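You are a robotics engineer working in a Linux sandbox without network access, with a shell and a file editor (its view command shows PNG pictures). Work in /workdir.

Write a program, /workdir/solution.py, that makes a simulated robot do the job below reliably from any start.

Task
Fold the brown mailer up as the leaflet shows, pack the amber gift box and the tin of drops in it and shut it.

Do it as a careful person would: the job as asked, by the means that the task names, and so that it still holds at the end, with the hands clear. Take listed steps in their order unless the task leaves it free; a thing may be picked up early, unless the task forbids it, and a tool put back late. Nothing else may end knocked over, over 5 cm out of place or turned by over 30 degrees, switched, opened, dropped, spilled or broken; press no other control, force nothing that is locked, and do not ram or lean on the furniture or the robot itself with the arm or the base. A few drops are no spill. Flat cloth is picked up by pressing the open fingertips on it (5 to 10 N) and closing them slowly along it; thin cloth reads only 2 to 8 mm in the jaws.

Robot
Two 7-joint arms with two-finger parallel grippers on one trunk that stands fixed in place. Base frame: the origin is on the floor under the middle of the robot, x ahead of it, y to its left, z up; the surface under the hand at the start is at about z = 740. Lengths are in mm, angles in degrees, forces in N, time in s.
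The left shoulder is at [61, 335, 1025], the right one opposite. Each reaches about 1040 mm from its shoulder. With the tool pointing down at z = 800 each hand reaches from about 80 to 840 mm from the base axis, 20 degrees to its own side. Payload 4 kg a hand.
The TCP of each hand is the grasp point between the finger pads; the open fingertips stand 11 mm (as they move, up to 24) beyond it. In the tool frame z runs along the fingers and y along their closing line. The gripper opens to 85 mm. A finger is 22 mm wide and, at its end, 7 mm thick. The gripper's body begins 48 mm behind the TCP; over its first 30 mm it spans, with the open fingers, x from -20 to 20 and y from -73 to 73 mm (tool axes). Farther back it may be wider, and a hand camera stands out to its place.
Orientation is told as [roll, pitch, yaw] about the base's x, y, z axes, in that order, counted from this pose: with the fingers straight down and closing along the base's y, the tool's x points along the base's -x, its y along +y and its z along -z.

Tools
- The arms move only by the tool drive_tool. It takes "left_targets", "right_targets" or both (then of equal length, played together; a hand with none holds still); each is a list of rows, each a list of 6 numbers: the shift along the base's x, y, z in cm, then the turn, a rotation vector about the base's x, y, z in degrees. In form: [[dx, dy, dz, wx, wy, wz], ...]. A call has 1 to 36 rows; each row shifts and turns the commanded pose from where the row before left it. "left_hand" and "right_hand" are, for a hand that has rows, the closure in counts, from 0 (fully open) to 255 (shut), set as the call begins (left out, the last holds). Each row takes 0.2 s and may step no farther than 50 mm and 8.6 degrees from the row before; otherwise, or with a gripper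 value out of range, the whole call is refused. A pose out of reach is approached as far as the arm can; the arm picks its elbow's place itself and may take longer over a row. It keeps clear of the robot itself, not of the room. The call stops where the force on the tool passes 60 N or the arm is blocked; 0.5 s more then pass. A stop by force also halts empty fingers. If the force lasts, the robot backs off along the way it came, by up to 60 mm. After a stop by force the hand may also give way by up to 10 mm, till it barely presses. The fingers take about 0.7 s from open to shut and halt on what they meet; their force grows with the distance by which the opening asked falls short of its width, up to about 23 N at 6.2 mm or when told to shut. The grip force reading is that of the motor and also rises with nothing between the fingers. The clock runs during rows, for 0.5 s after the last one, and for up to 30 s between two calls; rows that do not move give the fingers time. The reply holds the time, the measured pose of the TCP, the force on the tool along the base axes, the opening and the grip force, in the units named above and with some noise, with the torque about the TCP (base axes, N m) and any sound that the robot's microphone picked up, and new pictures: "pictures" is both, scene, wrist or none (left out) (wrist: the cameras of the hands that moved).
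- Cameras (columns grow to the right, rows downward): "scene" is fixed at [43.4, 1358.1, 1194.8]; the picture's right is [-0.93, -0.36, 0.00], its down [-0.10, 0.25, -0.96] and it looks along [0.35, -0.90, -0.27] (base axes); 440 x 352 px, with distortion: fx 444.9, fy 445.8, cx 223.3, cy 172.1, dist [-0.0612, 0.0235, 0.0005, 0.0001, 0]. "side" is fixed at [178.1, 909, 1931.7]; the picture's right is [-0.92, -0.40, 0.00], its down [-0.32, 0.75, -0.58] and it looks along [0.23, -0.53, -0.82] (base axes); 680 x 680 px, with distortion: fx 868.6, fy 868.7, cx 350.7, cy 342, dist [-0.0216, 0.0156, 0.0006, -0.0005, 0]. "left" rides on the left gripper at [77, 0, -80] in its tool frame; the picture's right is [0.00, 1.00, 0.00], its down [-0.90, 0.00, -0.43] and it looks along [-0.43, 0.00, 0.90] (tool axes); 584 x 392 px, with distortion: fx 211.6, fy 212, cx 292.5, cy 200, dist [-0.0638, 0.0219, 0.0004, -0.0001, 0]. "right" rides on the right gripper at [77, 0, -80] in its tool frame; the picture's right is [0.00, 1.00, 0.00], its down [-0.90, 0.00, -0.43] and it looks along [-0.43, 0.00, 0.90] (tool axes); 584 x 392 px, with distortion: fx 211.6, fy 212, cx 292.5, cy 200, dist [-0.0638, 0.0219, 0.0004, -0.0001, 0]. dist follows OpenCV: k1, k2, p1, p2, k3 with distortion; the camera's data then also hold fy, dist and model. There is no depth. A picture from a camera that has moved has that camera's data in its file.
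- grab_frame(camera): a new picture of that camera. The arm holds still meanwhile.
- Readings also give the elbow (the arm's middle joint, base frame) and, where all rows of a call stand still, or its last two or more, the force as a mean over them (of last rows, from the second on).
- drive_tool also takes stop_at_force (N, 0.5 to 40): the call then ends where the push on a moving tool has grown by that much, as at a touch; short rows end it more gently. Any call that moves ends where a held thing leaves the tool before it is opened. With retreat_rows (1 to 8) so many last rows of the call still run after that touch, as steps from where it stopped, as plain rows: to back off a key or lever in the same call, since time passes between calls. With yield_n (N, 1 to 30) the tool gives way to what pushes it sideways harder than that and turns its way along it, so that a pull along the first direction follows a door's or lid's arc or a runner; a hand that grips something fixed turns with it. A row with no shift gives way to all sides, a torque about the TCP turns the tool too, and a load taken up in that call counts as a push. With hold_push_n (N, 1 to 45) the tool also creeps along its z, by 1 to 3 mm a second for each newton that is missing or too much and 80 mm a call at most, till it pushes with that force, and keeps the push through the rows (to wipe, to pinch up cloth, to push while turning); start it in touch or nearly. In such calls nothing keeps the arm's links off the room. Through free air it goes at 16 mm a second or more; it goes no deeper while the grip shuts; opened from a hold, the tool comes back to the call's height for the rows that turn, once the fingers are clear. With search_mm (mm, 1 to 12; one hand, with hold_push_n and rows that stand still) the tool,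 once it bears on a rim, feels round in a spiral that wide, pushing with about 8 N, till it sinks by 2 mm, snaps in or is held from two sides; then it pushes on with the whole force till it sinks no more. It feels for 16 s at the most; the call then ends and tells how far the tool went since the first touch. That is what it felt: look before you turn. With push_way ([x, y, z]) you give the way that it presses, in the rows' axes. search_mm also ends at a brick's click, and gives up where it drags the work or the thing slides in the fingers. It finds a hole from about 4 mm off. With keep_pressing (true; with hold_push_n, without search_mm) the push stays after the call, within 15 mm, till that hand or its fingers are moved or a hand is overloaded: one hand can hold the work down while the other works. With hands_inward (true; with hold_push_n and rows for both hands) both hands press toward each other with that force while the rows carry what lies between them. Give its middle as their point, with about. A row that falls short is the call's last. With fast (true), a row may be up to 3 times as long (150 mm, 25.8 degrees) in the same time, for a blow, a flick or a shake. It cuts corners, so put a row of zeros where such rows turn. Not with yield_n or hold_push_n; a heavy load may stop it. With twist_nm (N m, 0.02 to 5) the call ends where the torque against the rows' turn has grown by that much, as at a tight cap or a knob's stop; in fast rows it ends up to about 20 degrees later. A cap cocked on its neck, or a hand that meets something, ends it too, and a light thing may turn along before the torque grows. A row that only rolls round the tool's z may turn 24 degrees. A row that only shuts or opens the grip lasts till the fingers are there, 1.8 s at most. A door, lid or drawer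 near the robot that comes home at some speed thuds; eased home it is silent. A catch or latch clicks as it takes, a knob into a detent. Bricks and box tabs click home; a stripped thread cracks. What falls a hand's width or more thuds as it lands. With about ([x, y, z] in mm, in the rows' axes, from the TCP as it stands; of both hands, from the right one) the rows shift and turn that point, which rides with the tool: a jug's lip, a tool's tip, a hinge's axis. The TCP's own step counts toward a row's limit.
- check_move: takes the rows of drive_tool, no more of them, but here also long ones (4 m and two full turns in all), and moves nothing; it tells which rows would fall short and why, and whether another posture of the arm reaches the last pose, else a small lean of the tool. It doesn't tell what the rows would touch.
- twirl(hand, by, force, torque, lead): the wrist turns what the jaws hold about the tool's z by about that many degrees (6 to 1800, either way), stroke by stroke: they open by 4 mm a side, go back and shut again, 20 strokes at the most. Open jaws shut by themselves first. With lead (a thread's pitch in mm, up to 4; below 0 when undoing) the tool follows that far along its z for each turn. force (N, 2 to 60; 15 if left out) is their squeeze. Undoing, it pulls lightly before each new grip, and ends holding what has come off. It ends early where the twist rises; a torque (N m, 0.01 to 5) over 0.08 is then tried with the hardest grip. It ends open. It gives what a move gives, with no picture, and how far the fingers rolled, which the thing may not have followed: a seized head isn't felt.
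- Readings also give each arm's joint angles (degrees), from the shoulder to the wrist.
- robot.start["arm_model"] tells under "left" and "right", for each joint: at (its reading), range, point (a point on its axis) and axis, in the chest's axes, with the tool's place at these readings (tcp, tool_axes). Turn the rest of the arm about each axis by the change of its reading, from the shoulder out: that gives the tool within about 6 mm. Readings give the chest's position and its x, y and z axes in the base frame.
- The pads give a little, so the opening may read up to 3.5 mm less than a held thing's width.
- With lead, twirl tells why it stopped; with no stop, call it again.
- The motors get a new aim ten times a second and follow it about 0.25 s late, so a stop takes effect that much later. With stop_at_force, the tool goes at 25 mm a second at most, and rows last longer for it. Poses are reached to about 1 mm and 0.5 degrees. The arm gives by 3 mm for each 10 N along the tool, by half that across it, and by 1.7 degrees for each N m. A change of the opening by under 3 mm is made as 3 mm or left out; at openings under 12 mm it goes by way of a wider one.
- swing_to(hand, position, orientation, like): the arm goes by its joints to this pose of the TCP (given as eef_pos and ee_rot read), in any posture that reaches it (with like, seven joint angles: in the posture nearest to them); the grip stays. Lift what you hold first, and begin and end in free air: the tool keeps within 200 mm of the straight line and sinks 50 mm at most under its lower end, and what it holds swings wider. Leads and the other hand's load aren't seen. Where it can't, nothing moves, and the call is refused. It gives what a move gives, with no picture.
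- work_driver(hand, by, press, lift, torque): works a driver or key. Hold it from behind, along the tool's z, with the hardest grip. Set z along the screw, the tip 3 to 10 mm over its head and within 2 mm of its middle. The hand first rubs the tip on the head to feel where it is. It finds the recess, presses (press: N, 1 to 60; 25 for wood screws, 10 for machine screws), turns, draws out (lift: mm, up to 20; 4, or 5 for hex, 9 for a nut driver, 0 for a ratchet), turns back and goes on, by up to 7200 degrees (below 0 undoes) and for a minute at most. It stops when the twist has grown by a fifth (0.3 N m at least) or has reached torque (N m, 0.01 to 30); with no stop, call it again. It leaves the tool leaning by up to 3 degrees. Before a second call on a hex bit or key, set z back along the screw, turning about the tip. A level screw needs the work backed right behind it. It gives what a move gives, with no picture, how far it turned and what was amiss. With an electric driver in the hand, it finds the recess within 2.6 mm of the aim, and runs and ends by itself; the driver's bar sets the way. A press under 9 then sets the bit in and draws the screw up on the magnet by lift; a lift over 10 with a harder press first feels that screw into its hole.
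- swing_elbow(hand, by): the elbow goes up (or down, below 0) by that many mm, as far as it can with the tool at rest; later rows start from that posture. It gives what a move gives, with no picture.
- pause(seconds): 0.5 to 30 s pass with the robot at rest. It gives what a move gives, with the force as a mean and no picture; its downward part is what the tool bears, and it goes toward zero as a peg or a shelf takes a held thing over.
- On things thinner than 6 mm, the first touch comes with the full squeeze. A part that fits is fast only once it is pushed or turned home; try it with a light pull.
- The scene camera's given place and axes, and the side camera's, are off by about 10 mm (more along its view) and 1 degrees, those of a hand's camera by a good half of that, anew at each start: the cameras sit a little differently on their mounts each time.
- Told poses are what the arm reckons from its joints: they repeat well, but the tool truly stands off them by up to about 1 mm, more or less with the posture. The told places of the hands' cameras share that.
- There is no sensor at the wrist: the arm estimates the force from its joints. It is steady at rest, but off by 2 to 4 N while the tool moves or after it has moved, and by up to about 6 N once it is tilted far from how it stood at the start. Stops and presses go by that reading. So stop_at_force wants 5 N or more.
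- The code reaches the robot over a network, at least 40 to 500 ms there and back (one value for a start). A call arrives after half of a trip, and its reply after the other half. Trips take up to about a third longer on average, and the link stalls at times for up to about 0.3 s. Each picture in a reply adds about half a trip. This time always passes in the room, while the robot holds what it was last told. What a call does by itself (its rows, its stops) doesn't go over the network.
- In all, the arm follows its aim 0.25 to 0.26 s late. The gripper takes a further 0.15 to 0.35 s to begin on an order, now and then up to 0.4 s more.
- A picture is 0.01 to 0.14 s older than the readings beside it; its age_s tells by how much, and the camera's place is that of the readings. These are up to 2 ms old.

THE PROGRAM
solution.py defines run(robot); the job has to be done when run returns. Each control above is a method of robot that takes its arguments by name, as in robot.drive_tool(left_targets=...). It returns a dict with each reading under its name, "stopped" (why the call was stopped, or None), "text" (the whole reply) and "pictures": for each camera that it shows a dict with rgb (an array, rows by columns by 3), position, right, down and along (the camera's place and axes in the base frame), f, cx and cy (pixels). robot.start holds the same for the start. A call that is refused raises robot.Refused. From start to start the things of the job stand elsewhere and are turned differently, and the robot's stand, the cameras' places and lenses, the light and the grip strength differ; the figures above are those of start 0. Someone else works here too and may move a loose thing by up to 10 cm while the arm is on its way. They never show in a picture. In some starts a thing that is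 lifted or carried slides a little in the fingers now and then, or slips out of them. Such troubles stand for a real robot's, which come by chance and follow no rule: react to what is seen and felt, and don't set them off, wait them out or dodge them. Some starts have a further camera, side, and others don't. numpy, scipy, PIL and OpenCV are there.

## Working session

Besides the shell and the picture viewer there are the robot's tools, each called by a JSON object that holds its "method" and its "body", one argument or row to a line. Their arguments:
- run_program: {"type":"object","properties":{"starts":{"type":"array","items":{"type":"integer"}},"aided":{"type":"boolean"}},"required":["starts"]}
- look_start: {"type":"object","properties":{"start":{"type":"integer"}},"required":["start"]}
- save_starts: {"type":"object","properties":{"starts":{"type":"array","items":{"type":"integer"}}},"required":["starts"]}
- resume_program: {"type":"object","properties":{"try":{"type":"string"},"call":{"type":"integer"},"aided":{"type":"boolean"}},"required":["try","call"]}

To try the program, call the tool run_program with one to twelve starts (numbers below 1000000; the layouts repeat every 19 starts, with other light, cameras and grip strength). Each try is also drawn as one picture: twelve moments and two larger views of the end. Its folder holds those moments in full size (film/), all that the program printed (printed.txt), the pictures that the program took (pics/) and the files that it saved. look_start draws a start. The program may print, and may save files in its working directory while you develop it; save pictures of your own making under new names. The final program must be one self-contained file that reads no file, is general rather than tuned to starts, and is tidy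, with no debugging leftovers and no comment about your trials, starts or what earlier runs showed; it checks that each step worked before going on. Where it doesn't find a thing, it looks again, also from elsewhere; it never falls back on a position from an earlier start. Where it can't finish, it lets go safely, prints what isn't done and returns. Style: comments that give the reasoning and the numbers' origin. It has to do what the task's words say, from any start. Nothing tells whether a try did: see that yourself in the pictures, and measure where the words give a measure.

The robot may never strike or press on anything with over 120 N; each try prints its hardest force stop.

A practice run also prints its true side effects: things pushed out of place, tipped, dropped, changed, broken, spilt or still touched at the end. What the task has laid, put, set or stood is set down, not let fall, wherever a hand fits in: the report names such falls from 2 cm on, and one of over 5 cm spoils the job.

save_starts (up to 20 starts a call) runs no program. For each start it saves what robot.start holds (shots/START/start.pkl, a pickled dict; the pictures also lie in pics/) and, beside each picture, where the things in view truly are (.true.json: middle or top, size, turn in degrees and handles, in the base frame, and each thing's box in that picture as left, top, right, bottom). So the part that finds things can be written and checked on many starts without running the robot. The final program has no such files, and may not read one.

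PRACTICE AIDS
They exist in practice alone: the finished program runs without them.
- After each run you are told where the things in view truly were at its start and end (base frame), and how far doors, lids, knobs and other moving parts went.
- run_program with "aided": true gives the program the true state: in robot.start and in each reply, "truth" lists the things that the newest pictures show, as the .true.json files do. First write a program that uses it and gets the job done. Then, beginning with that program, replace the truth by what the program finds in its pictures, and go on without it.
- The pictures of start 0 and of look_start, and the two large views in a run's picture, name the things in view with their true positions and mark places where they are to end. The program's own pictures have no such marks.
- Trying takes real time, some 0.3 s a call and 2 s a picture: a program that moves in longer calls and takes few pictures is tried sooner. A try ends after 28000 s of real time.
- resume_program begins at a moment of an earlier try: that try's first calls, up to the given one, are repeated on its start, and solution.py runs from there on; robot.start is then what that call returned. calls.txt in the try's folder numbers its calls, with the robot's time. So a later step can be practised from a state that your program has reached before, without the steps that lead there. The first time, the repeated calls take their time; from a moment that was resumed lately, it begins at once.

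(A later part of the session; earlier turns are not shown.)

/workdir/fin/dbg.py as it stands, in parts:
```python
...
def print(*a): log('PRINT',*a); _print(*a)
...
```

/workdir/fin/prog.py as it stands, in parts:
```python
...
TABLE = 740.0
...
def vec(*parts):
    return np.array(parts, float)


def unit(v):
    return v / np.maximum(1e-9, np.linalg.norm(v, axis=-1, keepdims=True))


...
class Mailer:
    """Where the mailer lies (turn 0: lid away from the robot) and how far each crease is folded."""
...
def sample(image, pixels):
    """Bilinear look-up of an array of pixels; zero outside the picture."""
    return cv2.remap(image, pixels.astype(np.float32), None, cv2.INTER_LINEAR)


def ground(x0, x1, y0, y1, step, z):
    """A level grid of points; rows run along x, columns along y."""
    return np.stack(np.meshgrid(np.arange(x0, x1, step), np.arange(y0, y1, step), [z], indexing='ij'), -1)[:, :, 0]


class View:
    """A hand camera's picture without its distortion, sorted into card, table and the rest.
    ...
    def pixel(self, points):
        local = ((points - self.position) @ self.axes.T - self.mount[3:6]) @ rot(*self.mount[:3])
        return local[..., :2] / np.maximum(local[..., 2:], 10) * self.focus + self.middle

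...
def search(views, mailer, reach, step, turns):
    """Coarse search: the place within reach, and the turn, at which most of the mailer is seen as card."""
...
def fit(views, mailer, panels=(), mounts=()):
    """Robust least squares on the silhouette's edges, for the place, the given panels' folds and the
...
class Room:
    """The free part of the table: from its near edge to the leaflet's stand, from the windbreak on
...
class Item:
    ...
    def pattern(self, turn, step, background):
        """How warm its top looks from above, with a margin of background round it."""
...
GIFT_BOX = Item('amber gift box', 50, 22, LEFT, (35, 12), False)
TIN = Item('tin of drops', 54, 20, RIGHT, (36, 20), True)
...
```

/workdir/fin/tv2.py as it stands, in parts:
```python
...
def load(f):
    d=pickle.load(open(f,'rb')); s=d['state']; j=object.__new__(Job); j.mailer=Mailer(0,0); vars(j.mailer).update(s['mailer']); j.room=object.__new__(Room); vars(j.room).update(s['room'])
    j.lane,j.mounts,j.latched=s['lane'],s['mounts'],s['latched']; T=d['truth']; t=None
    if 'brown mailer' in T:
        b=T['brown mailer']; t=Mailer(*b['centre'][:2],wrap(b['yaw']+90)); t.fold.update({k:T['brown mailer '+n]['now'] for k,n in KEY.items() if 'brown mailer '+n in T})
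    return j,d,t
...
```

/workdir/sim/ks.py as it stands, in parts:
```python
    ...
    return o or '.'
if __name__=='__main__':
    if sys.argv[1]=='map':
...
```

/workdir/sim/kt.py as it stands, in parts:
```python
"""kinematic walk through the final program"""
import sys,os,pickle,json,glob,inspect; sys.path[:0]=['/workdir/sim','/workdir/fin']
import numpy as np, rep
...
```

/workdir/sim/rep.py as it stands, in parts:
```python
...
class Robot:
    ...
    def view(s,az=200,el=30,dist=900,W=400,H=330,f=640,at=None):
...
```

View /workdir/runs/048_start209/film.png

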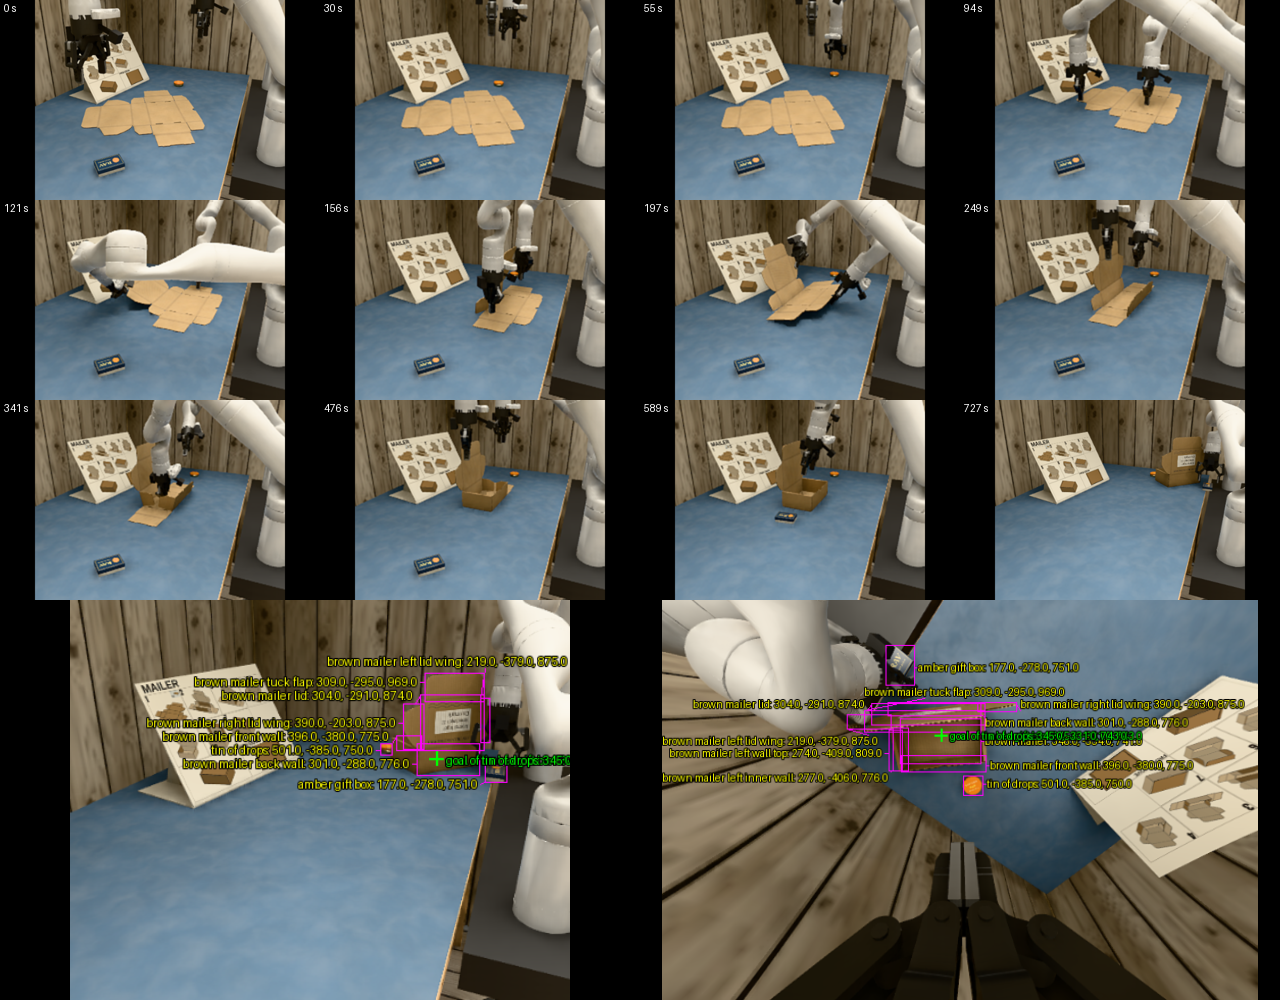

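```bash
cd /workdir; sed -n '205,280p' runs/048_start209/calls.txt | cut -c1-150; ls runs/048_start209/pics | grep png | tail -22; ls runs/048_start205/pics | grep png | tail -50 | tr '\n' ' '
```

```text
205 559.4 s swing_to
206 560.6 s drive_tool
207 563.4 s drive_tool
208 566.0 s swing_to
209 567.1 s drive_tool
210 569.4 s drive_tool
211 571.7 s drive_tool
212 574.4 s drive_tool
213 577.5 s drive_tool
214 579.6 s drive_tool
215 581.9 s drive_tool
216 584.1 s drive_tool
217 585.9 s drive_tool
218 589.0 s drive_tool
219 591.8 s drive_tool
220 594.5 s drive_tool
221 598.1 s swing_to
222 598.6 s grab_frame
223 601.2 s drive_tool
224 604.1 s swing_to
225 604.7 s grab_frame
226 607.0 s drive_tool
227 613.6 s swing_to
228 614.7 s drive_tool
229 616.8 s drive_tool
230 619.2 s drive_tool
231 621.8 s drive_tool
232 629.4 s drive_tool
233 631.3 s drive_tool
234 634.5 s drive_tool
235 636.7 s drive_tool
236 639.1 s drive_tool
237 640.9 s drive_tool
238 644.7 s drive_tool
239 647.7 s drive_tool
240 649.7 s drive_tool
241 653.0 s swing_to
242 653.5 s grab_frame
243 655.6 s drive_tool
244 661.8 s swing_to
245 663.2 s drive_tool
246 665.2 s drive_tool
247 667.6 s drive_tool
248 670.2 s drive_tool
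249 676.6 s drive_tool
250 678.0 s drive_tool
251 679.4 s drive_tool
252 681.5 s drive_tool
253 683.3 s drive_tool
254 685.1 s drive_tool
255 687.6 s drive_tool
256 690.0 s drive_tool
257 692.0 s drive_tool
258 695.2 s swing_to
259 695.7 s grab_frame
260 697.8 s drive_tool
261 700.6 s swing_to
262 701.9 s drive_tool
263 703.9 s drive_tool
264 706.3 s drive_tool
265 708.9 s drive_tool
266 711.9 s drive_tool
267 713.9 s drive_tool
268 715.0 s drive_tool
269 717.2 s drive_tool
270 718.4 s drive_tool
271 719.7 s drive_tool
272 720.9 s drive_tool
273 722.9 s drive_tool
274 724.1 s drive_tool
275 726.3 s drive_tool
263_left.png
263_right.png
266_left.png
269_left.png
272_left.png
273_left.png
282_left.png
282_right.png
283_left.png
284_left.png
284_right.png
287_left.png
291_left.png
292_left.png
300_left.png
301_left.png
301_right.png
302_left.png
302_right.png
306_left.png
309_left.png
310_left.png
221_right.png 259_left.png 259_right.png 263_left.png 264_left.png 272_left.png 273_left.png 273_right.png 277_right.png 278_right.png 286_right.png 288_left.png 288_right.png 291_right.png 295_right.png 298_right.png 301_right.png 304_right.png 309_left.png 309_right.png 310_right.png 311_left.png 311_right.png 315_right.png 318_right.png 321_right.png 324_right.png 327_right.png 332_left.png 332_right.png 334_right.png 335_left.png 335_right.png 338_right.png 341_right.png 344_right.png 347_right.png 350_right.png 356_left.png 356_right.png 357_right.png 358_left.png 358_right.png 361_right.png 364_right.png 367_right.png 370_right.png 373_right.png 379_left.png 379_right.png 
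```

```bash
cd /workdir; python3 - <<'EOF'
import json,glob,numpy as np,cv2,os
fs=sorted(glob.glob('runs/048_start209/pics/*.png'))[-30:]
ims=[]
for f in fs:
    j=json.load(open(f[:-4]+'.json')); 
    if 'left' in f:
        print(os.path.basename(f),np.round(j['position']),np.round(j['along'],2),np.round(j['down'],2), {k:j[k] for k in j if 'time' in k})
        im=cv2.resize(cv2.imread(f),(350,235)); cv2.putText(im,os.path.basename(f)[:3],(5,20),0,0.7,(0,255,255),2); ims.append(im)
ims=ims[-20:]
while len(ims)%4: ims.append(ims[0]*0)
cv2.imwrite('view/a.png',np.vstack([np.hstack(ims[i:i+4]) for i in range(0,len(ims),4)]))
EOF
ls runs/048_start209/film
```

```text
249_left.png [ 445.  219. 1082.] [ 0.4   0.14 -0.9 ] [0.85 0.31 0.43] {}
252_left.png [426. 492. 981.] [ 0.4   0.46 -0.79] [0.52 0.6  0.61] {}
253_left.png [426. 489. 855.] [ 0.38  0.47 -0.8 ] [0.5  0.62 0.61] {}
260_left.png [ 447.  218. 1080.] [ 0.4   0.15 -0.9 ] [0.85 0.3  0.43] {}
261_left.png [408.  77. 960.] [ 0.61 -0.01 -0.8 ] [ 0.79 -0.02  0.61] {}
263_left.png [ 447.  219. 1081.] [ 0.41  0.14 -0.9 ] [0.85 0.31 0.43] {}
266_left.png [ 484.  508. 1138.] [ 0.    0.19 -0.98] [0.   0.98 0.19] {}
269_left.png [ 380.  291. 1138.] [ 0.    0.18 -0.98] [0.   0.98 0.18] {}
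272_left.png [607. 274. 981.] [-0.6  -0.09 -0.8 ] [-0.79 -0.12  0.61] {}
273_left.png [608. 270. 854.] [-0.61 -0.07 -0.79] [-0.78 -0.1   0.61] {}
282_left.png [ 448.  218. 1080.] [ 0.4   0.14 -0.9 ] [0.85 0.31 0.43] {}
283_left.png [347. -76. 962.] [ 0.55  0.27 -0.79] [0.71 0.34 0.61] {}
284_left.png [ 389.  121. 1081.] [ 0.4   0.15 -0.9 ] [0.85 0.31 0.43] {}
287_left.png [ 516.  206. 1138.] [ 0.    0.18 -0.98] [0.   0.98 0.18] {}
291_left.png [625.  64. 980.] [-0.6   0.1  -0.79] [-0.78  0.12  0.61] {}
292_left.png [627.  65. 855.] [-0.61  0.06 -0.79] [-0.79  0.09  0.61] {}
300_left.png [ 279. -173.  961.] [ 0.5   0.35 -0.79] [0.65 0.46 0.61] {}
301_left.png [ 315.  110. 1081.] [ 0.41  0.14 -0.9 ] [0.85 0.31 0.43] {}
302_left.png [ 332.  105. 1160.] [ 0.27  0.34 -0.9 ] [0.58 0.69 0.43] {}
306_left.png [ 534.   20. 1138.] [-0.    0.18 -0.98] [-0.    0.98  0.18] {}
309_left.png [ 302. -150.  981.] [ 0.49  0.36 -0.79] [0.64 0.47 0.61] {}
310_left.png [ 302. -151.  854.] [ 0.49  0.36 -0.79] [0.64 0.46 0.61] {}
00_0s.png
01_30s.png
02_55s.png
03_94s.png
04_121s.png
05_156s.png
06_197s.png
07_249s.png
08_341s.png
09_476s.png
10_589s.png
11_727s.png
```

View /workdir/view/a.png

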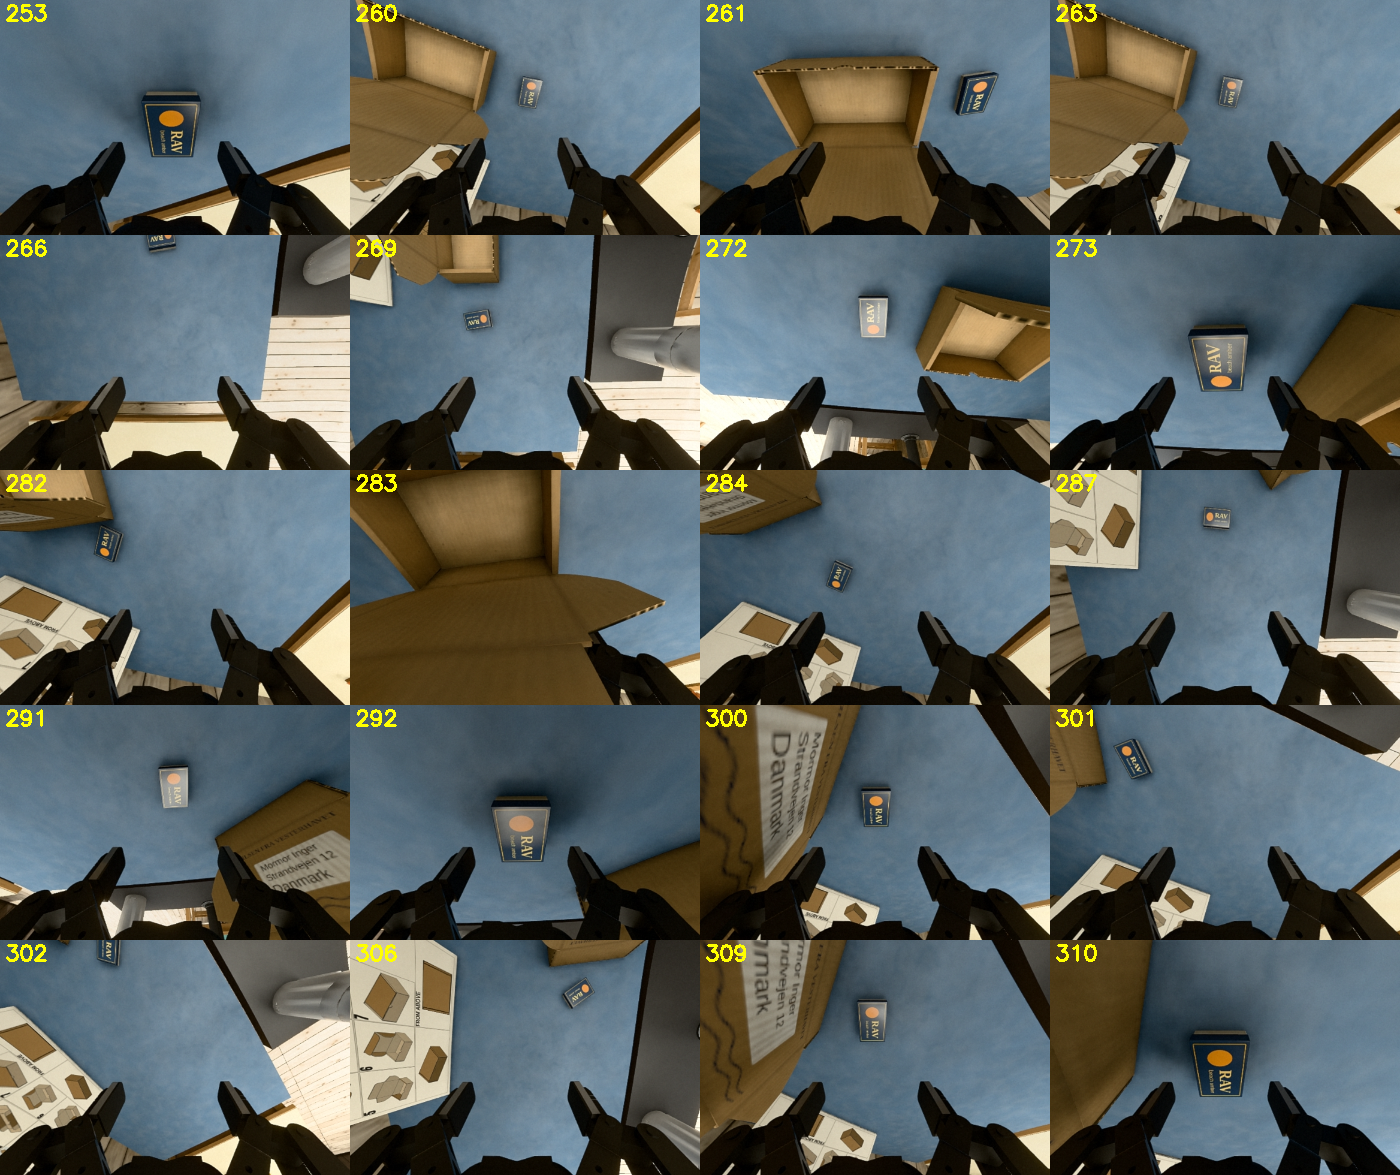

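```bash
cd /workdir; python3 - <<'EOF'
import json,glob,numpy as np,cv2,os
ims=[]
for f in ['205/pics/286_right','205/pics/310_right','205/pics/272_left','205/pics/288_right']:
    im=cv2.imread('runs/048_start'+f+'.png'); cv2.putText(im,f,(5,20),0,0.7,(0,255,255),2); ims.append(im)
cv2.imwrite('view/a.png',np.vstack([np.hstack(ims[i:i+2]) for i in range(0,len(ims),2)]))
print(json.load(open('runs/048_start205/pics/286_right.json')))
EOF
```

```text
{'position': [401.7, 17.8, 958.4], 'right': [0.0069, 1.0, -0.0001], 'down': [0.7904, -0.0054, 0.6125], 'along': [0.6125, -0.0044, -0.7904], 'f': 211.6, 'cx': 292.5, 'cy': 200.0, 'fy': 212.0, 'dist': [-0.0638, 0.0219, 0.0004, -0.0001, 0], 'model': 'radial', 'age_s': 0.03}
```

View /workdir/view/a.png

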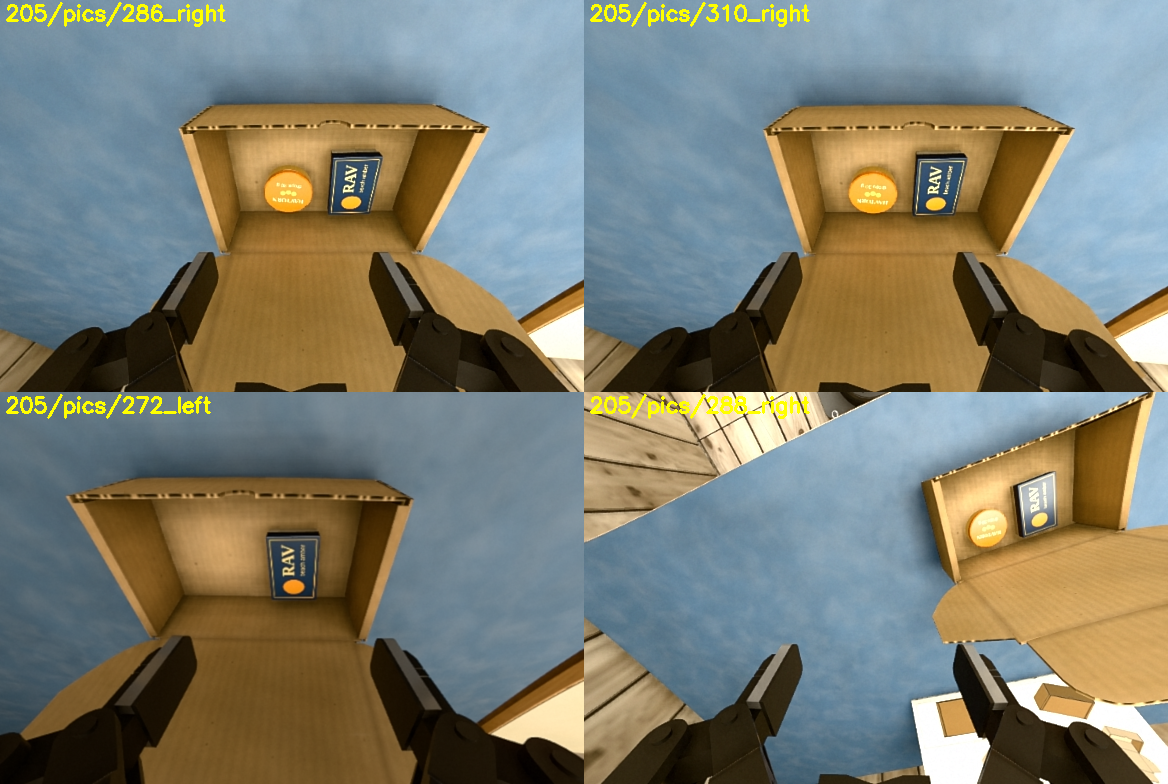

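```bash
cd /workdir; cat > /tmp/ins.py <<'EOF'
import sys,json,glob,os; sys.path.insert(0,'/workdir/fin')
from prog import *
def load(f):
    j=json.load(open(f[:-4]+'.json')); j['rgb']=cv2.imread(f)[...,::-1]; return j
def insides(pat='runs/04[2-9]*'):
    out=[]
    for d in sorted(glob.glob('/workdir/'+pat)):
        for f in sorted(glob.glob(d+'/pics/*_right.json')+glob.glob(d+'/pics/*_left.json')):
            j=json.load(open(f))
            if abs(j['position'][2]-960)<6 and abs(j['along'][0]-.61)<.02 and abs(j['along'][1])<.08 and os.path.exists(f[:-5]+'.png'): out.append(f[:-5]+'.png')
    return out
if __name__=='__main__':
  for f in insides():
    j=load(f); v=View(j,np.zeros(7)); left='left' in f
    # mailer centre from camera place
    cx,cy=j['position'][0]+112,j['position'][1]+(-30 if left else 30)
    res=[]
    for name,feat in (('r-g',v.red-v.green),('hue',100*v.warmth/(v.red+v.blue+20)),('warm',v.warmth),('g-b',v.green-v.blue)):
        grid=ground(cx-95,cx+95,cy-130,cy+130,1,TABLE+23); top=sample(feat,v.pixel(grid))
        face,mask=TIN.pattern(0,1,1.0)
        sc=np.nan_to_num(cv2.matchTemplate(top,face,cv2.TM_CCOEFF_NORMED,mask=mask),posinf=0,neginf=0)
        g=cv2.matchTemplate(top,face,cv2.TM_CCOEFF,mask=mask)/(mask.sum()*face[mask>0].var())
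        i=sc.argmax(); res.append('%s %.2f/%3.0f'%(name,sc.flat[i],g.flat[i]))
    print(f[14:].replace('/pics/',' ')[:28].ljust(28),*res)
EOF
python3 /tmp/ins.py
```

```text
042_start81 262_left.png     r-g 0.82/  2 hue 0.32/ 13 warm 0.86/  6 g-b 0.87/  4
042_start81 277_right.png    r-g 0.94/ 67 hue 0.64/ 26 warm 0.94/124 g-b 0.92/ 58
042_start83 286_left.png     r-g 0.84/  4 hue 0.44/ 21 warm 0.84/  7 g-b 0.81/  3
042_start83 301_right.png    r-g 0.96/ 61 hue 0.69/ 23 warm 0.96/116 g-b 0.94/ 56
042_start88 273_left.png     r-g 0.79/  4 hue 0.43/ 18 warm 0.85/  9 g-b 0.83/  5
042_start88 288_right.png    r-g 0.96/ 62 hue 0.61/ 22 warm 0.96/107 g-b 0.92/ 45
042_start89 258_left.png     r-g 0.83/  4 hue 0.43/ 17 warm 0.84/  8 g-b 0.83/  4
042_start89 273_right.png    r-g 0.95/ 53 hue 0.42/ 15 warm 0.91/ 70 g-b 0.69/ 17
042_start92 251_left.png     r-g 0.79/  4 hue 0.32/ 14 warm 0.85/  9 g-b 0.84/  5
042_start92 266_right.png    r-g 0.92/ 63 hue 0.49/ 23 warm 0.93/114 g-b 0.91/ 50
042_start93 262_left.png     r-g 0.78/  3 hue 0.35/  6 warm 0.83/  6 g-b 0.83/  4
042_start93 277_right.png    r-g 0.98/ 62 hue 0.71/ 24 warm 0.98/110 g-b 0.96/ 48
042_start94 262_left.png     r-g 0.86/  4 hue 0.45/ 19 warm 0.86/  9 g-b 0.84/  5
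042_start94 277_right.png    r-g 0.88/ 54 hue 0.49/ 10 warm 0.87/ 88 g-b 0.82/ 34
045_start101 252_left.png    r-g 0.85/  4 hue 0.33/ 11 warm 0.85/  9 g-b 0.84/  4
045_start101 266_right.png   r-g 0.97/ 65 hue 0.64/ 24 warm 0.96/114 g-b 0.93/ 48
045_start103 251_left.png    r-g 0.83/  3 hue 0.45/ 18 warm 0.84/  8 g-b 0.83/  4
045_start103 265_right.png   r-g 0.86/ 48 hue 0.62/ 19 warm 0.93/116 g-b 0.95/ 68
045_start105 261_left.png    r-g 0.81/  4 hue 0.43/ 17 warm 0.86/  9 g-b 0.85/  5
045_start105 275_right.png   r-g 0.94/ 66 hue 0.59/ 17 warm 0.94/120 g-b 0.93/ 54
045_start106 254_left.png    r-g 0.83/  3 hue 0.35/ 18 warm 0.85/  6 g-b 0.84/  4
045_start106 268_right.png   r-g 0.97/ 70 hue 0.66/ 25 warm 0.97/128 g-b 0.95/ 57
045_start109 260_left.png    r-g 0.79/  3 hue 0.37/ 12 warm 0.82/  7 g-b 0.74/  4
045_start109 274_right.png   r-g 0.83/ 44 hue 0.71/ 25 warm 0.92/111 g-b 0.95/ 68
045_start97 277_left.png     r-g 0.86/  4 hue 0.36/ 16 warm 0.87/  9 g-b 0.86/  5
045_start97 291_right.png    r-g 0.93/ 60 hue 0.59/ 20 warm 0.94/113 g-b 0.93/ 52
045_start98 268_left.png     r-g 0.80/  3 hue 0.32/ 13 warm 0.83/  6 g-b 0.80/  3
045_start98 283_right.png    r-g 0.86/ 57 hue 0.51/ 23 warm 0.85/ 99 g-b 0.82/ 42
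046_start98 273_left.png     r-g 0.80/  3 hue 0.38/ 11 warm 0.83/  7 g-b 0.80/  3
046_start98 278_left.png     r-g 0.79/  3 hue 0.47/ 28 warm 0.82/  6 g-b 0.79/  3
046_start98 294_right.png    r-g 0.86/ 55 hue 0.48/ 17 warm 0.87/ 78 g-b 0.82/ 24
046_start98 299_right.png    r-g 0.80/ 45 hue 0.48/ 11 warm 0.77/ 61 g-b 0.65/ 16
047_start98 273_left.png     r-g 0.79/  3 hue 0.37/ 11 warm 0.82/  7 g-b 0.79/  3
047_start98 288_left.png     r-g 0.77/  3 hue 0.33/ 13 warm 0.81/  6 g-b 0.79/  3
047_start98 304_right.png    r-g 0.87/ 54 hue 0.50/ 10 warm 0.87/ 76 g-b 0.83/ 23
047_start98 320_right.png    r-g 0.80/ 51 hue 0.46/ 20 warm 0.77/ 71 g-b 0.68/ 21
048_start200 262_left.png    r-g 0.79/  4 hue 0.39/ 16 warm 0.83/  7 g-b 0.77/  4
048_start200 277_right.png   r-g 0.87/  4 hue 0.45/ 24 warm 0.87/  7 g-b 0.85/  3
048_start200 294_right.png   r-g 0.82/ 60 hue 0.46/ 25 warm 0.83/108 g-b 0.83/ 48
048_start201 246_left.png    r-g 0.84/  3 hue 0.42/ 18 warm 0.87/  7 g-b 0.86/  4
048_start201 261_right.png   r-g 0.82/  4 hue 0.44/ 22 warm 0.86/  8 g-b 0.84/  5
048_start201 276_right.png   r-g 0.95/ 67 hue 0.55/ 16 warm 0.94/114 g-b 0.92/ 47
048_start202 266_left.png    r-g 0.82/  5 hue 0.32/ 11 warm 0.85/ 10 g-b 0.84/  5
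048_start202 280_right.png   r-g 0.93/ 64 hue 0.59/ 22 warm 0.94/128 g-b 0.94/ 64
048_start203 247_left.png    r-g 0.87/  5 hue 0.38/ 11 warm 0.87/ 10 g-b 0.86/  5
048_start203 263_right.png   r-g 0.92/ 61 hue 0.59/ 15 warm 0.91/100 g-b 0.86/ 39
048_start204 257_left.png    r-g 0.82/  2 hue 0.37/ 13 warm 0.83/  5 g-b 0.81/  3
048_start204 271_right.png   r-g 0.82/ 40 hue 0.35/  7 warm 0.75/ 51 g-b 0.50/ 11
048_start205 272_left.png    r-g 0.84/  4 hue 0.33/ 12 warm 0.86/  8 g-b 0.86/  4
048_start205 286_right.png   r-g 0.49/ 24 hue 0.50/ 23 warm 0.79/ 75 g-b 0.89/ 57
048_start205 310_right.png   r-g 0.49/ 25 hue 0.50/ 23 warm 0.76/ 71 g-b 0.89/ 61
048_start205 334_right.png   r-g 0.49/ 24 hue 0.50/ 23 warm 0.79/ 76 g-b 0.90/ 59
048_start205 357_right.png   r-g 0.49/ 25 hue 0.50/ 23 warm 0.74/ 66 g-b 0.89/ 62
048_start206 261_left.png    r-g 0.81/  2 hue 0.37/ 17 warm 0.86/  6 g-b 0.85/  3
048_start206 275_right.png   r-g 0.96/ 71 hue 0.49/ 15 warm 0.96/113 g-b 0.91/ 42
048_start207 267_left.png    r-g 0.83/  4 hue 0.44/ 22 warm 0.85/  9 g-b 0.85/  5
048_start207 281_right.png   r-g 0.97/ 70 hue 0.53/ 18 warm 0.96/118 g-b 0.92/ 48
048_start208 260_left.png    r-g 0.51/  2 hue 0.33/  9 warm 0.47/  8 g-b 0.48/  5
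048_start208 274_right.png   r-g 0.90/ 42 hue 0.35/  6 warm 0.80/ 46 g-b 0.55/  6
048_start209 261_left.png    r-g 0.65/  2 hue 0.31/ 14 warm 0.72/  5 g-b 0.71/  3
```

```bash
cd /workdir; cat > /tmp/ins2.py <<'EOF'
import sys; sys.path.insert(0,'/tmp')
from ins import *
import pickle
def match(item,view,box,step,turns,floor,allowed,feat,mingain):
        grid = ground(box[0] - 50, box[1] + 50, box[2] - 50, box[3] + 50, step, TABLE + floor + item.height)
        top = sample(feat, view.pixel(grid))
        background = (1.0 if item.is_round else 1.6) if floor else 0.0
        best = []
        for turn in [0] if item.is_round else turns:
            face, mask = item.pattern(turn, step, background)
            score = np.nan_to_num(cv2.matchTemplate(top, face, cv2.TM_CCOEFF_NORMED, mask=mask), posinf=0, neginf=0)
            gain = cv2.matchTemplate(top, face, cv2.TM_CCOEFF, mask=mask) / (mask.sum() * face[mask > 0].var())
            x, y = np.moveaxis(grid[:score.shape[0], :score.shape[1], :2] + 50, -1, 0)
            score *= (gain > mingain) * allowed(x, y)
            i = score.argmax()
            best.append((score.flat[i], x.flat[i], y.flat[i], turn, gain.flat[i]))
        return max(best)
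if __name__=='__main__':
  P={};N={}
  for f in insides():
    j=load(f); v=View(j,np.zeros(7)); left='left' in f
    cx,cy=j['position'][0]+112,j['position'][1]+(-30 if left else 30)
    al=lambda x,y:(abs(x-cx)<47)&(abs(y-cy)<82)
    tin=not left and not any(k in f for k in('200/pics/277','201/pics/261'))
    for name,feat in (('r-g',v.red-v.green),('warm',v.warmth),('mix',v.red-0.5*v.green-0.5*v.blue)):
        r=match(TIN,v,(cx-60,cx+60,cy-90,cy+90),2,[0],3,al,feat,12)
        (P if tin else N).setdefault(name,[]).append((round(float(r[0]),2),round(float(r[4]))))
    r=match(GIFT_BOX,v,(cx-60,cx+60,cy-90,cy+90),100/30,range(0,360,15),3,al,v.warmth,12); x,y,t=r[1:4]
    r2=match(GIFT_BOX,v,(x-6,x+6,y-6,y+6),1,t+np.arange(-12,13,2),3,al,v.warmth,12)
    (N if '209/' in f else P).setdefault('box'+('L' if left else 'R'),[]).append((round(float(r2[0]),2),round(float(r[0]),2)))
  for k in P: print(k,'present',sorted(P[k])[:7],'absent',sorted(N.get(k,[]))[-5:])
EOF
python3 /tmp/ins2.py
cat > /tmp/ins3.py <<'EOF'
import sys; sys.path.insert(0,'/tmp')
from ins2 import *
# close looks on the table
R={}
for d in sorted(glob.glob('/workdir/runs/04[258]*')):
  for f in sorted(glob.glob(d+'/pics/*_right.json')+glob.glob(d+'/pics/*_left.json')):
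    j=json.load(open(f)); z=j['position'][2]; left='left' in f
    if abs(j['along'][2]+.79)<.015 and (abs(z-980)<5 or abs(z-853)<6) and os.path.exists(f[:-5]+'.png'):
        j=load(f[:-5]+'.png'); v=View(j,np.zeros(7)); al=lambda x,y:x>0
        hd=unit(vec(*j['along'][:2])); c=vec(*j['position'][:2])+hd*92
        box=(c[0]-140,c[0]+140,c[1]-140,c[1]+140); it=GIFT_BOX if left else TIN
        for name,feat in ((('warm',v.warmth),) if left else (('r-g',v.red-v.green),('warm',v.warmth),('mix',v.red-0.5*v.green-0.5*v.blue))):
            r=match(it,v,box,100/30,range(0,360,15),0,al,feat,12); x,y,t=r[1:4]
            r2=match(it,v,(x-6,x+6,y-6,y+6),1,t+np.arange(-12,13,2),0,al,feat,12)
            R.setdefault((it.name[:3],name,z>900),[]).append((round(float(r2[0]),2),round(float(r[0]),2),round(float(r2[4])),f[14:].replace('_start','s').replace('/pics/',' ')[:11]))
for k in R: print(k,len(R[k]),sorted(R[k])[:6])
EOF
python3 /tmp/ins3.py
```

```text
boxL present [(0.73, 0.74), (0.74, 0.74), (0.74, 0.75), (0.76, 0.73), (0.77, 0.75), (0.77, 0.77), (0.79, 0.77)] absent [(0.0, -0.0)]
r-g present [(0.48, 24), (0.48, 24), (0.49, 25), (0.49, 25), (0.81, 45), (0.81, 51), (0.82, 40)] absent [(0.45, 15), (0.45, 15), (0.45, 17), (0.46, 18), (0.5, 28)]
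warm present [(0.73, 65), (0.76, 52), (0.76, 72), (0.77, 71), (0.78, 61), (0.79, 75), (0.79, 75)] absent [(0.49, 12), (0.49, 13), (0.52, 13), (0.54, 12), (0.54, 13)]
mix present [(0.6, 35), (0.66, 41), (0.71, 46), (0.72, 47), (0.79, 46), (0.79, 53), (0.79, 61)] absent [(0.46, 22), (0.46, 23), (0.46, 24), (0.46, 27), (0.49, 43)]
boxR present [(0.65, 0.64), (0.68, 0.67), (0.69, 0.66), (0.7, 0.7), (0.71, 0.71), (0.72, 0.69), (0.75, 0.73)] absent []
('amb', 'warm', True) 47 [(0.88, 0.79, 50, '048s208 013'), (0.88, 0.85, 82, '048s200 253'), (0.89, 0.81, 52, '048s208 251'), (0.89, 0.84, 60, '045s97 267_'), (0.89, 0.84, 81, '045s101 243'), (0.89, 0.86, 90, '048s200 012')]
('tin', 'r-g', True) 41 [(0.87, 0.87, 49, '045s98 031_'), (0.87, 0.87, 50, '045s98 273_'), (0.88, 0.88, 53, '048s200 028'), (0.88, 0.89, 52, '048s200 283'), (0.9, 0.89, 41, '048s205 277'), (0.9, 0.89, 54, '048s200 267')]
('tin', 'warm', True) 41 [(0.88, 0.88, 95, '045s98 031_'), (0.88, 0.89, 97, '045s98 273_'), (0.9, 0.9, 104, '048s200 028'), (0.9, 0.91, 104, '048s200 283'), (0.91, 0.9, 104, '048s200 267'), (0.95, 0.94, 114, '048s209 013')]
('tin', 'mix', True) 41 [(0.88, 0.88, 72, '045s98 031_'), (0.88, 0.88, 73, '045s98 273_'), (0.89, 0.9, 78, '048s200 028'), (0.89, 0.9, 78, '048s200 283'), (0.91, 0.9, 79, '048s200 267'), (0.95, 0.94, 78, '048s203 252')]
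('tin', 'r-g', False) 35 [(0.58, 0.58, 23, '045s98 274_'), (0.61, 0.61, 32, '048s200 284'), (0.63, 0.62, 31, '045s98 032_'), (0.64, 0.63, 32, '045s98 275_'), (0.65, 0.64, 32, '048s200 268'), (0.65, 0.64, 32, '048s200 285')]
('tin', 'warm', False) 35 [(0.61, 0.6, 47, '045s98 274_'), (0.63, 0.63, 63, '048s200 284'), (0.65, 0.63, 63, '045s98 032_'), (0.66, 0.65, 64, '045s98 275_'), (0.67, 0.66, 64, '048s200 285'), (0.67, 0.66, 65, '048s200 268')]
('tin', 'mix', False) 35 [(0.6, 0.59, 35, '045s98 274_'), (0.62, 0.62, 47, '048s200 284'), (0.64, 0.63, 47, '045s98 032_'), (0.65, 0.64, 48, '045s98 275_'), (0.66, 0.66, 48, '048s200 285'), (0.66, 0.66, 49, '048s200 268')]
('amb', 'warm', False) 33 [(0.75, 0.71, 60, '045s97 014_'), (0.75, 0.72, 56, '045s97 268_'), (0.79, 0.72, 95, '048s205 264'), (0.8, 0.76, 81, '048s203 013'), (0.81, 0.75, 66, '048s208 014'), (0.81, 0.75, 80, '048s203 239')]
```

```bash
cd /workdir; cat > /tmp/cal.py <<'EOF'
import sys; sys.path.insert(0,'/tmp')
from ins2 import *
def calib(d):
    c='/tmp/cal_'+os.path.basename(d)+'.pkl'
    if os.path.exists(c): return pickle.load(open(c,'rb'))
    fs=[f for f in sorted(glob.glob(d+'/pics/*_right.png')+glob.glob(d+'/pics/*_left.png')) if not os.path.basename(f).startswith('000')][:6]
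    M={'left':np.zeros(7),'right':np.zeros(7)}
    views=[View(load(f),M['left' if 'left' in f else 'right']) for f in fs]
    guesses = [search(views, Mailer(460, 0, turn), 300, 25, range(-24, 25, 12)) for turn in range(0, 360, 60)]
    fits = [fit(views, search(views, guess, 24, 8, range(-9, 10, 3))) for guess in guesses]
    mailer, ag = fit(views, max(fits, key=lambda pair: pair[1])[0], mounts=list(M.values()))
    out=(M,ag,vars(Room(views,mailer)),fs); pickle.dump(out,open(c,'wb')); return out
if __name__=='__main__':
  R={}
  for d in sorted(glob.glob('/workdir/runs/04[258]*')):
    M,ag,room,fs=calib(d); print(d[14:],round(ag,2),np.round(M['left'][3:6]),np.round(M['right'][3:6]))
    for f in sorted(glob.glob(d+'/pics/*_right.json')+glob.glob(d+'/pics/*_left.json')):
      j=json.load(open(f)); z=j['position'][2]; left='left' in f
      if abs(j['along'][2]+.79)<.015 and (abs(z-980)<5 or abs(z-853)<6) and os.path.exists(f[:-5]+'.png'):
        j=load(f[:-5]+'.png'); v=View(j,M['left' if left else 'right']); al=lambda x,y:x>0
        hd=unit(vec(*j['along'][:2])); c=vec(*j['position'][:2])+hd*92
        box=(c[0]-140,c[0]+140,c[1]-140,c[1]+140); it=GIFT_BOX if left else TIN
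        for name,feat in ((('warm',v.warmth),) if left else (('r-g',v.red-v.green),('warm',v.warmth))):
            r=match(it,v,box,100/30,range(0,360,15),0,al,feat,12); x,y,t=r[1:4]
            r2=match(it,v,(x-6,x+6,y-6,y+6),1,t+np.arange(-12,13,2),0,al,feat,12)
            R.setdefault((it.name[:3],name,z>900),[]).append((round(float(r2[0]),2),round(float(r[0]),2),round(float(r2[4])),f[14:].replace('_start','s').replace('/pics/',' ')[:11]))
  for k in R: print(k,len(R[k]),sorted(R[k])[:5])
EOF
timeout 570 python3 /tmp/cal.py
```

```text
042_start81 0.98 [-3. -1. 11.] [-4. -0.  9.]
042_start83 0.98 [ 1. -2. -0.] [-3. -1.  0.]
042_start86 0.97 [-1.  4. -6.] [ 3. -4. -9.]
042_start88 0.98 [ 7. -2. -7.] [ 0. -1.  3.]
042_start89 0.98 [ 4. -2. -1.] [ -0.   1. -10.]
042_start92 0.96 [0. 1. 3.] [ 1. -6. -3.]
042_start93 0.97 [-6.  6. -8.] [ 3. -3. -8.]
042_start94 0.96 [  2.  -3. -10.] [ 3. -3.  1.]
045_start101 0.98 [2. 6. 7.] [-6.  2.  4.]
045_start103 0.98 [4. 3. 2.] [ 2.  0. -3.]
045_start105 0.96 [-9. -2. -7.] [ 0. -4. -6.]
045_start106 0.98 [ 6. -0. 10.] [10. -2.  2.]
045_start109 0.98 [-2.  2. -1.] [0. 6. 1.]
045_start97 0.98 [ -1.   3. -14.] [ 0. -1. -6.]
045_start98 0.96 [ 1. -3. 14.] [-8. -8. 17.]
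048_start200 0.96 [ 4. -1.  3.] [ 7. -5. 14.]
048_start201 0.98 [ 4. -2.  2.] [ 3. -5. -5.]
048_start202 0.98 [ 1.  4. -0.] [4. 0. 3.]
048_start203 0.98 [-0.  5. -6.] [ 3.  2. 11.]
048_start204 0.98 [-2. -0.  9.] [-2.  3.  7.]
048_start205 0.92 [ 4.  1. 18.] [ 2. -4. -1.]
048_start206 0.96 [ 0.  1. -4.] [-0. -0.  0.]
048_start207 0.97 [ -0.  -5. -17.] [2. 3. 3.]
048_start208 0.92 [-7. 10. -1.] [0. 1. 6.]
048_start209 0.98 [6. 3. 2.] [-1. -1. 12.]
('amb', 'warm', True) 47 [(0.88, 0.85, 81, '048s200 253'), (0.89, 0.81, 57, '042s89 247_'), (0.89, 0.84, 81, '045s101 243'), (0.89, 0.84, 89, '048s200 012'), (0.9, 0.8, 51, '048s208 013')]
('tin', 'r-g', True) 41 [(0.91, 0.91, 39, '045s103 031'), (0.91, 0.91, 42, '048s205 277'), (0.93, 0.94, 45, '045s103 255'), (0.96, 0.93, 52, '042s94 031_'), (0.96, 0.93, 54, '048s201 251')]
('tin', 'warm', True) 41 [(0.97, 0.94, 96, '042s94 031_'), (0.97, 0.95, 102, '048s201 267'), (0.97, 0.95, 105, '048s201 251'), (0.97, 0.96, 99, '045s103 031'), (0.97, 0.96, 125, '048s205 277')]
('tin', 'r-g', False) 35 [(0.88, 0.88, 43, '048s209 014'), (0.89, 0.88, 38, '045s98 274_'), (0.91, 0.89, 48, '048s203 253'), (0.91, 0.89, 53, '048s209 015'), (0.91, 0.9, 52, '048s200 284')]
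('tin', 'warm', False) 35 [(0.9, 0.88, 76, '045s98 274_'), (0.9, 0.89, 88, '048s209 014'), (0.91, 0.89, 100, '048s203 253'), (0.91, 0.9, 102, '048s200 284'), (0.93, 0.91, 96, '048s209 016')]
('amb', 'warm', False) 33 [(0.76, 0.68, 85, '048s205 264'), (0.77, 0.73, 79, '048s204 248'), (0.84, 0.74, 60, '048s209 292'), (0.84, 0.75, 98, '048s209 310'), (0.84, 0.82, 111, '045s101 244')]
```

```bash
cd /workdir; grep -H -E "(carry_in|stand_aside|set_down|pick).*STOP|PRINT (packing|standing)" runs/*/log.txt | sed 's/runs\///; s/\/log.txt//; s/; the commanded.*//' | cut -c1-190 | tail -40; grep -l "left the tool" runs/*/printed.txt | wc -l; grep -H "left the tool" runs/*/printed.txt | cut -c1-150 | tail -20
```

```text
032_start46:229 [581] pick:790    w85.2/0.0 STOP stopped in row 1 (left hand): the force on the tool changed by as much as was asked
032_start46:PRINT packing the amber gift box: stopped in row 1 (left hand): the force on the tool changed by as much as was asked
032_start49:240 [666] carry_in:866    w85.2/49.1 STOP stopped in row 6 (right hand): the held thing left the tool
032_start49:PRINT packing the tin of drops: stopped in row 6 (right hand): the held thing left the tool
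040_start58:241 [583] carry_in:888    w84.8/49.2 STOP stopped in row 5 (right hand): the held thing left the tool
040_start58:PRINT packing the tin of drops: stopped in row 5 (right hand): the held thing left the tool
040_start58:257 [615] carry_in:888    w84.8/49.2 STOP stopped in row 6 (right hand): the held thing left the tool
040_start58:PRINT packing the tin of drops: stopped in row 6 (right hand): the held thing left the tool
040_start60:PRINT standing the tin of drops aside: the jaws read 49.3 mm on the tin of drops
040_start66:PRINT standing the amber gift box aside: the jaws read 45.2 mm on the amber gift box
042_start86:PRINT standing the tin of drops aside: the jaws read 49.3 mm on the tin of drops
042_start86:PRINT standing the tin of drops aside: the tin of drops was not found
042_start86:PRINT standing the tin of drops aside: the tin of drops was not found
042_start86:PRINT standing the tin of drops aside: the tin of drops was not found
5
runs/032_start49/printed.txt:packing the tin of drops: stopped in row 6 (right hand): the held thing left the tool; the commanded pose is now the meas
runs/040_start58/printed.txt:packing the tin of drops: stopped in row 5 (right hand): the held thing left the tool; the commanded pose is now the meas
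runs/040_start58/printed.txt:packing the tin of drops: stopped in row 6 (right hand): the held thing left the tool; the commanded pose is now the meas
runs/048_start200/printed.txt:packing the tin of drops: stopped in row 7 (right hand): the held thing left the tool; the commanded pose is now the mea
runs/048_start201/printed.txt:packing the tin of drops: stopped in row 7 (right hand): the held thing left the tool; the commanded pose is now the mea
runs/048_start209/printed.txt:packing the amber gift box: stopped in row 11 (left hand): the held thing left the tool; the commanded pose is now the m
```

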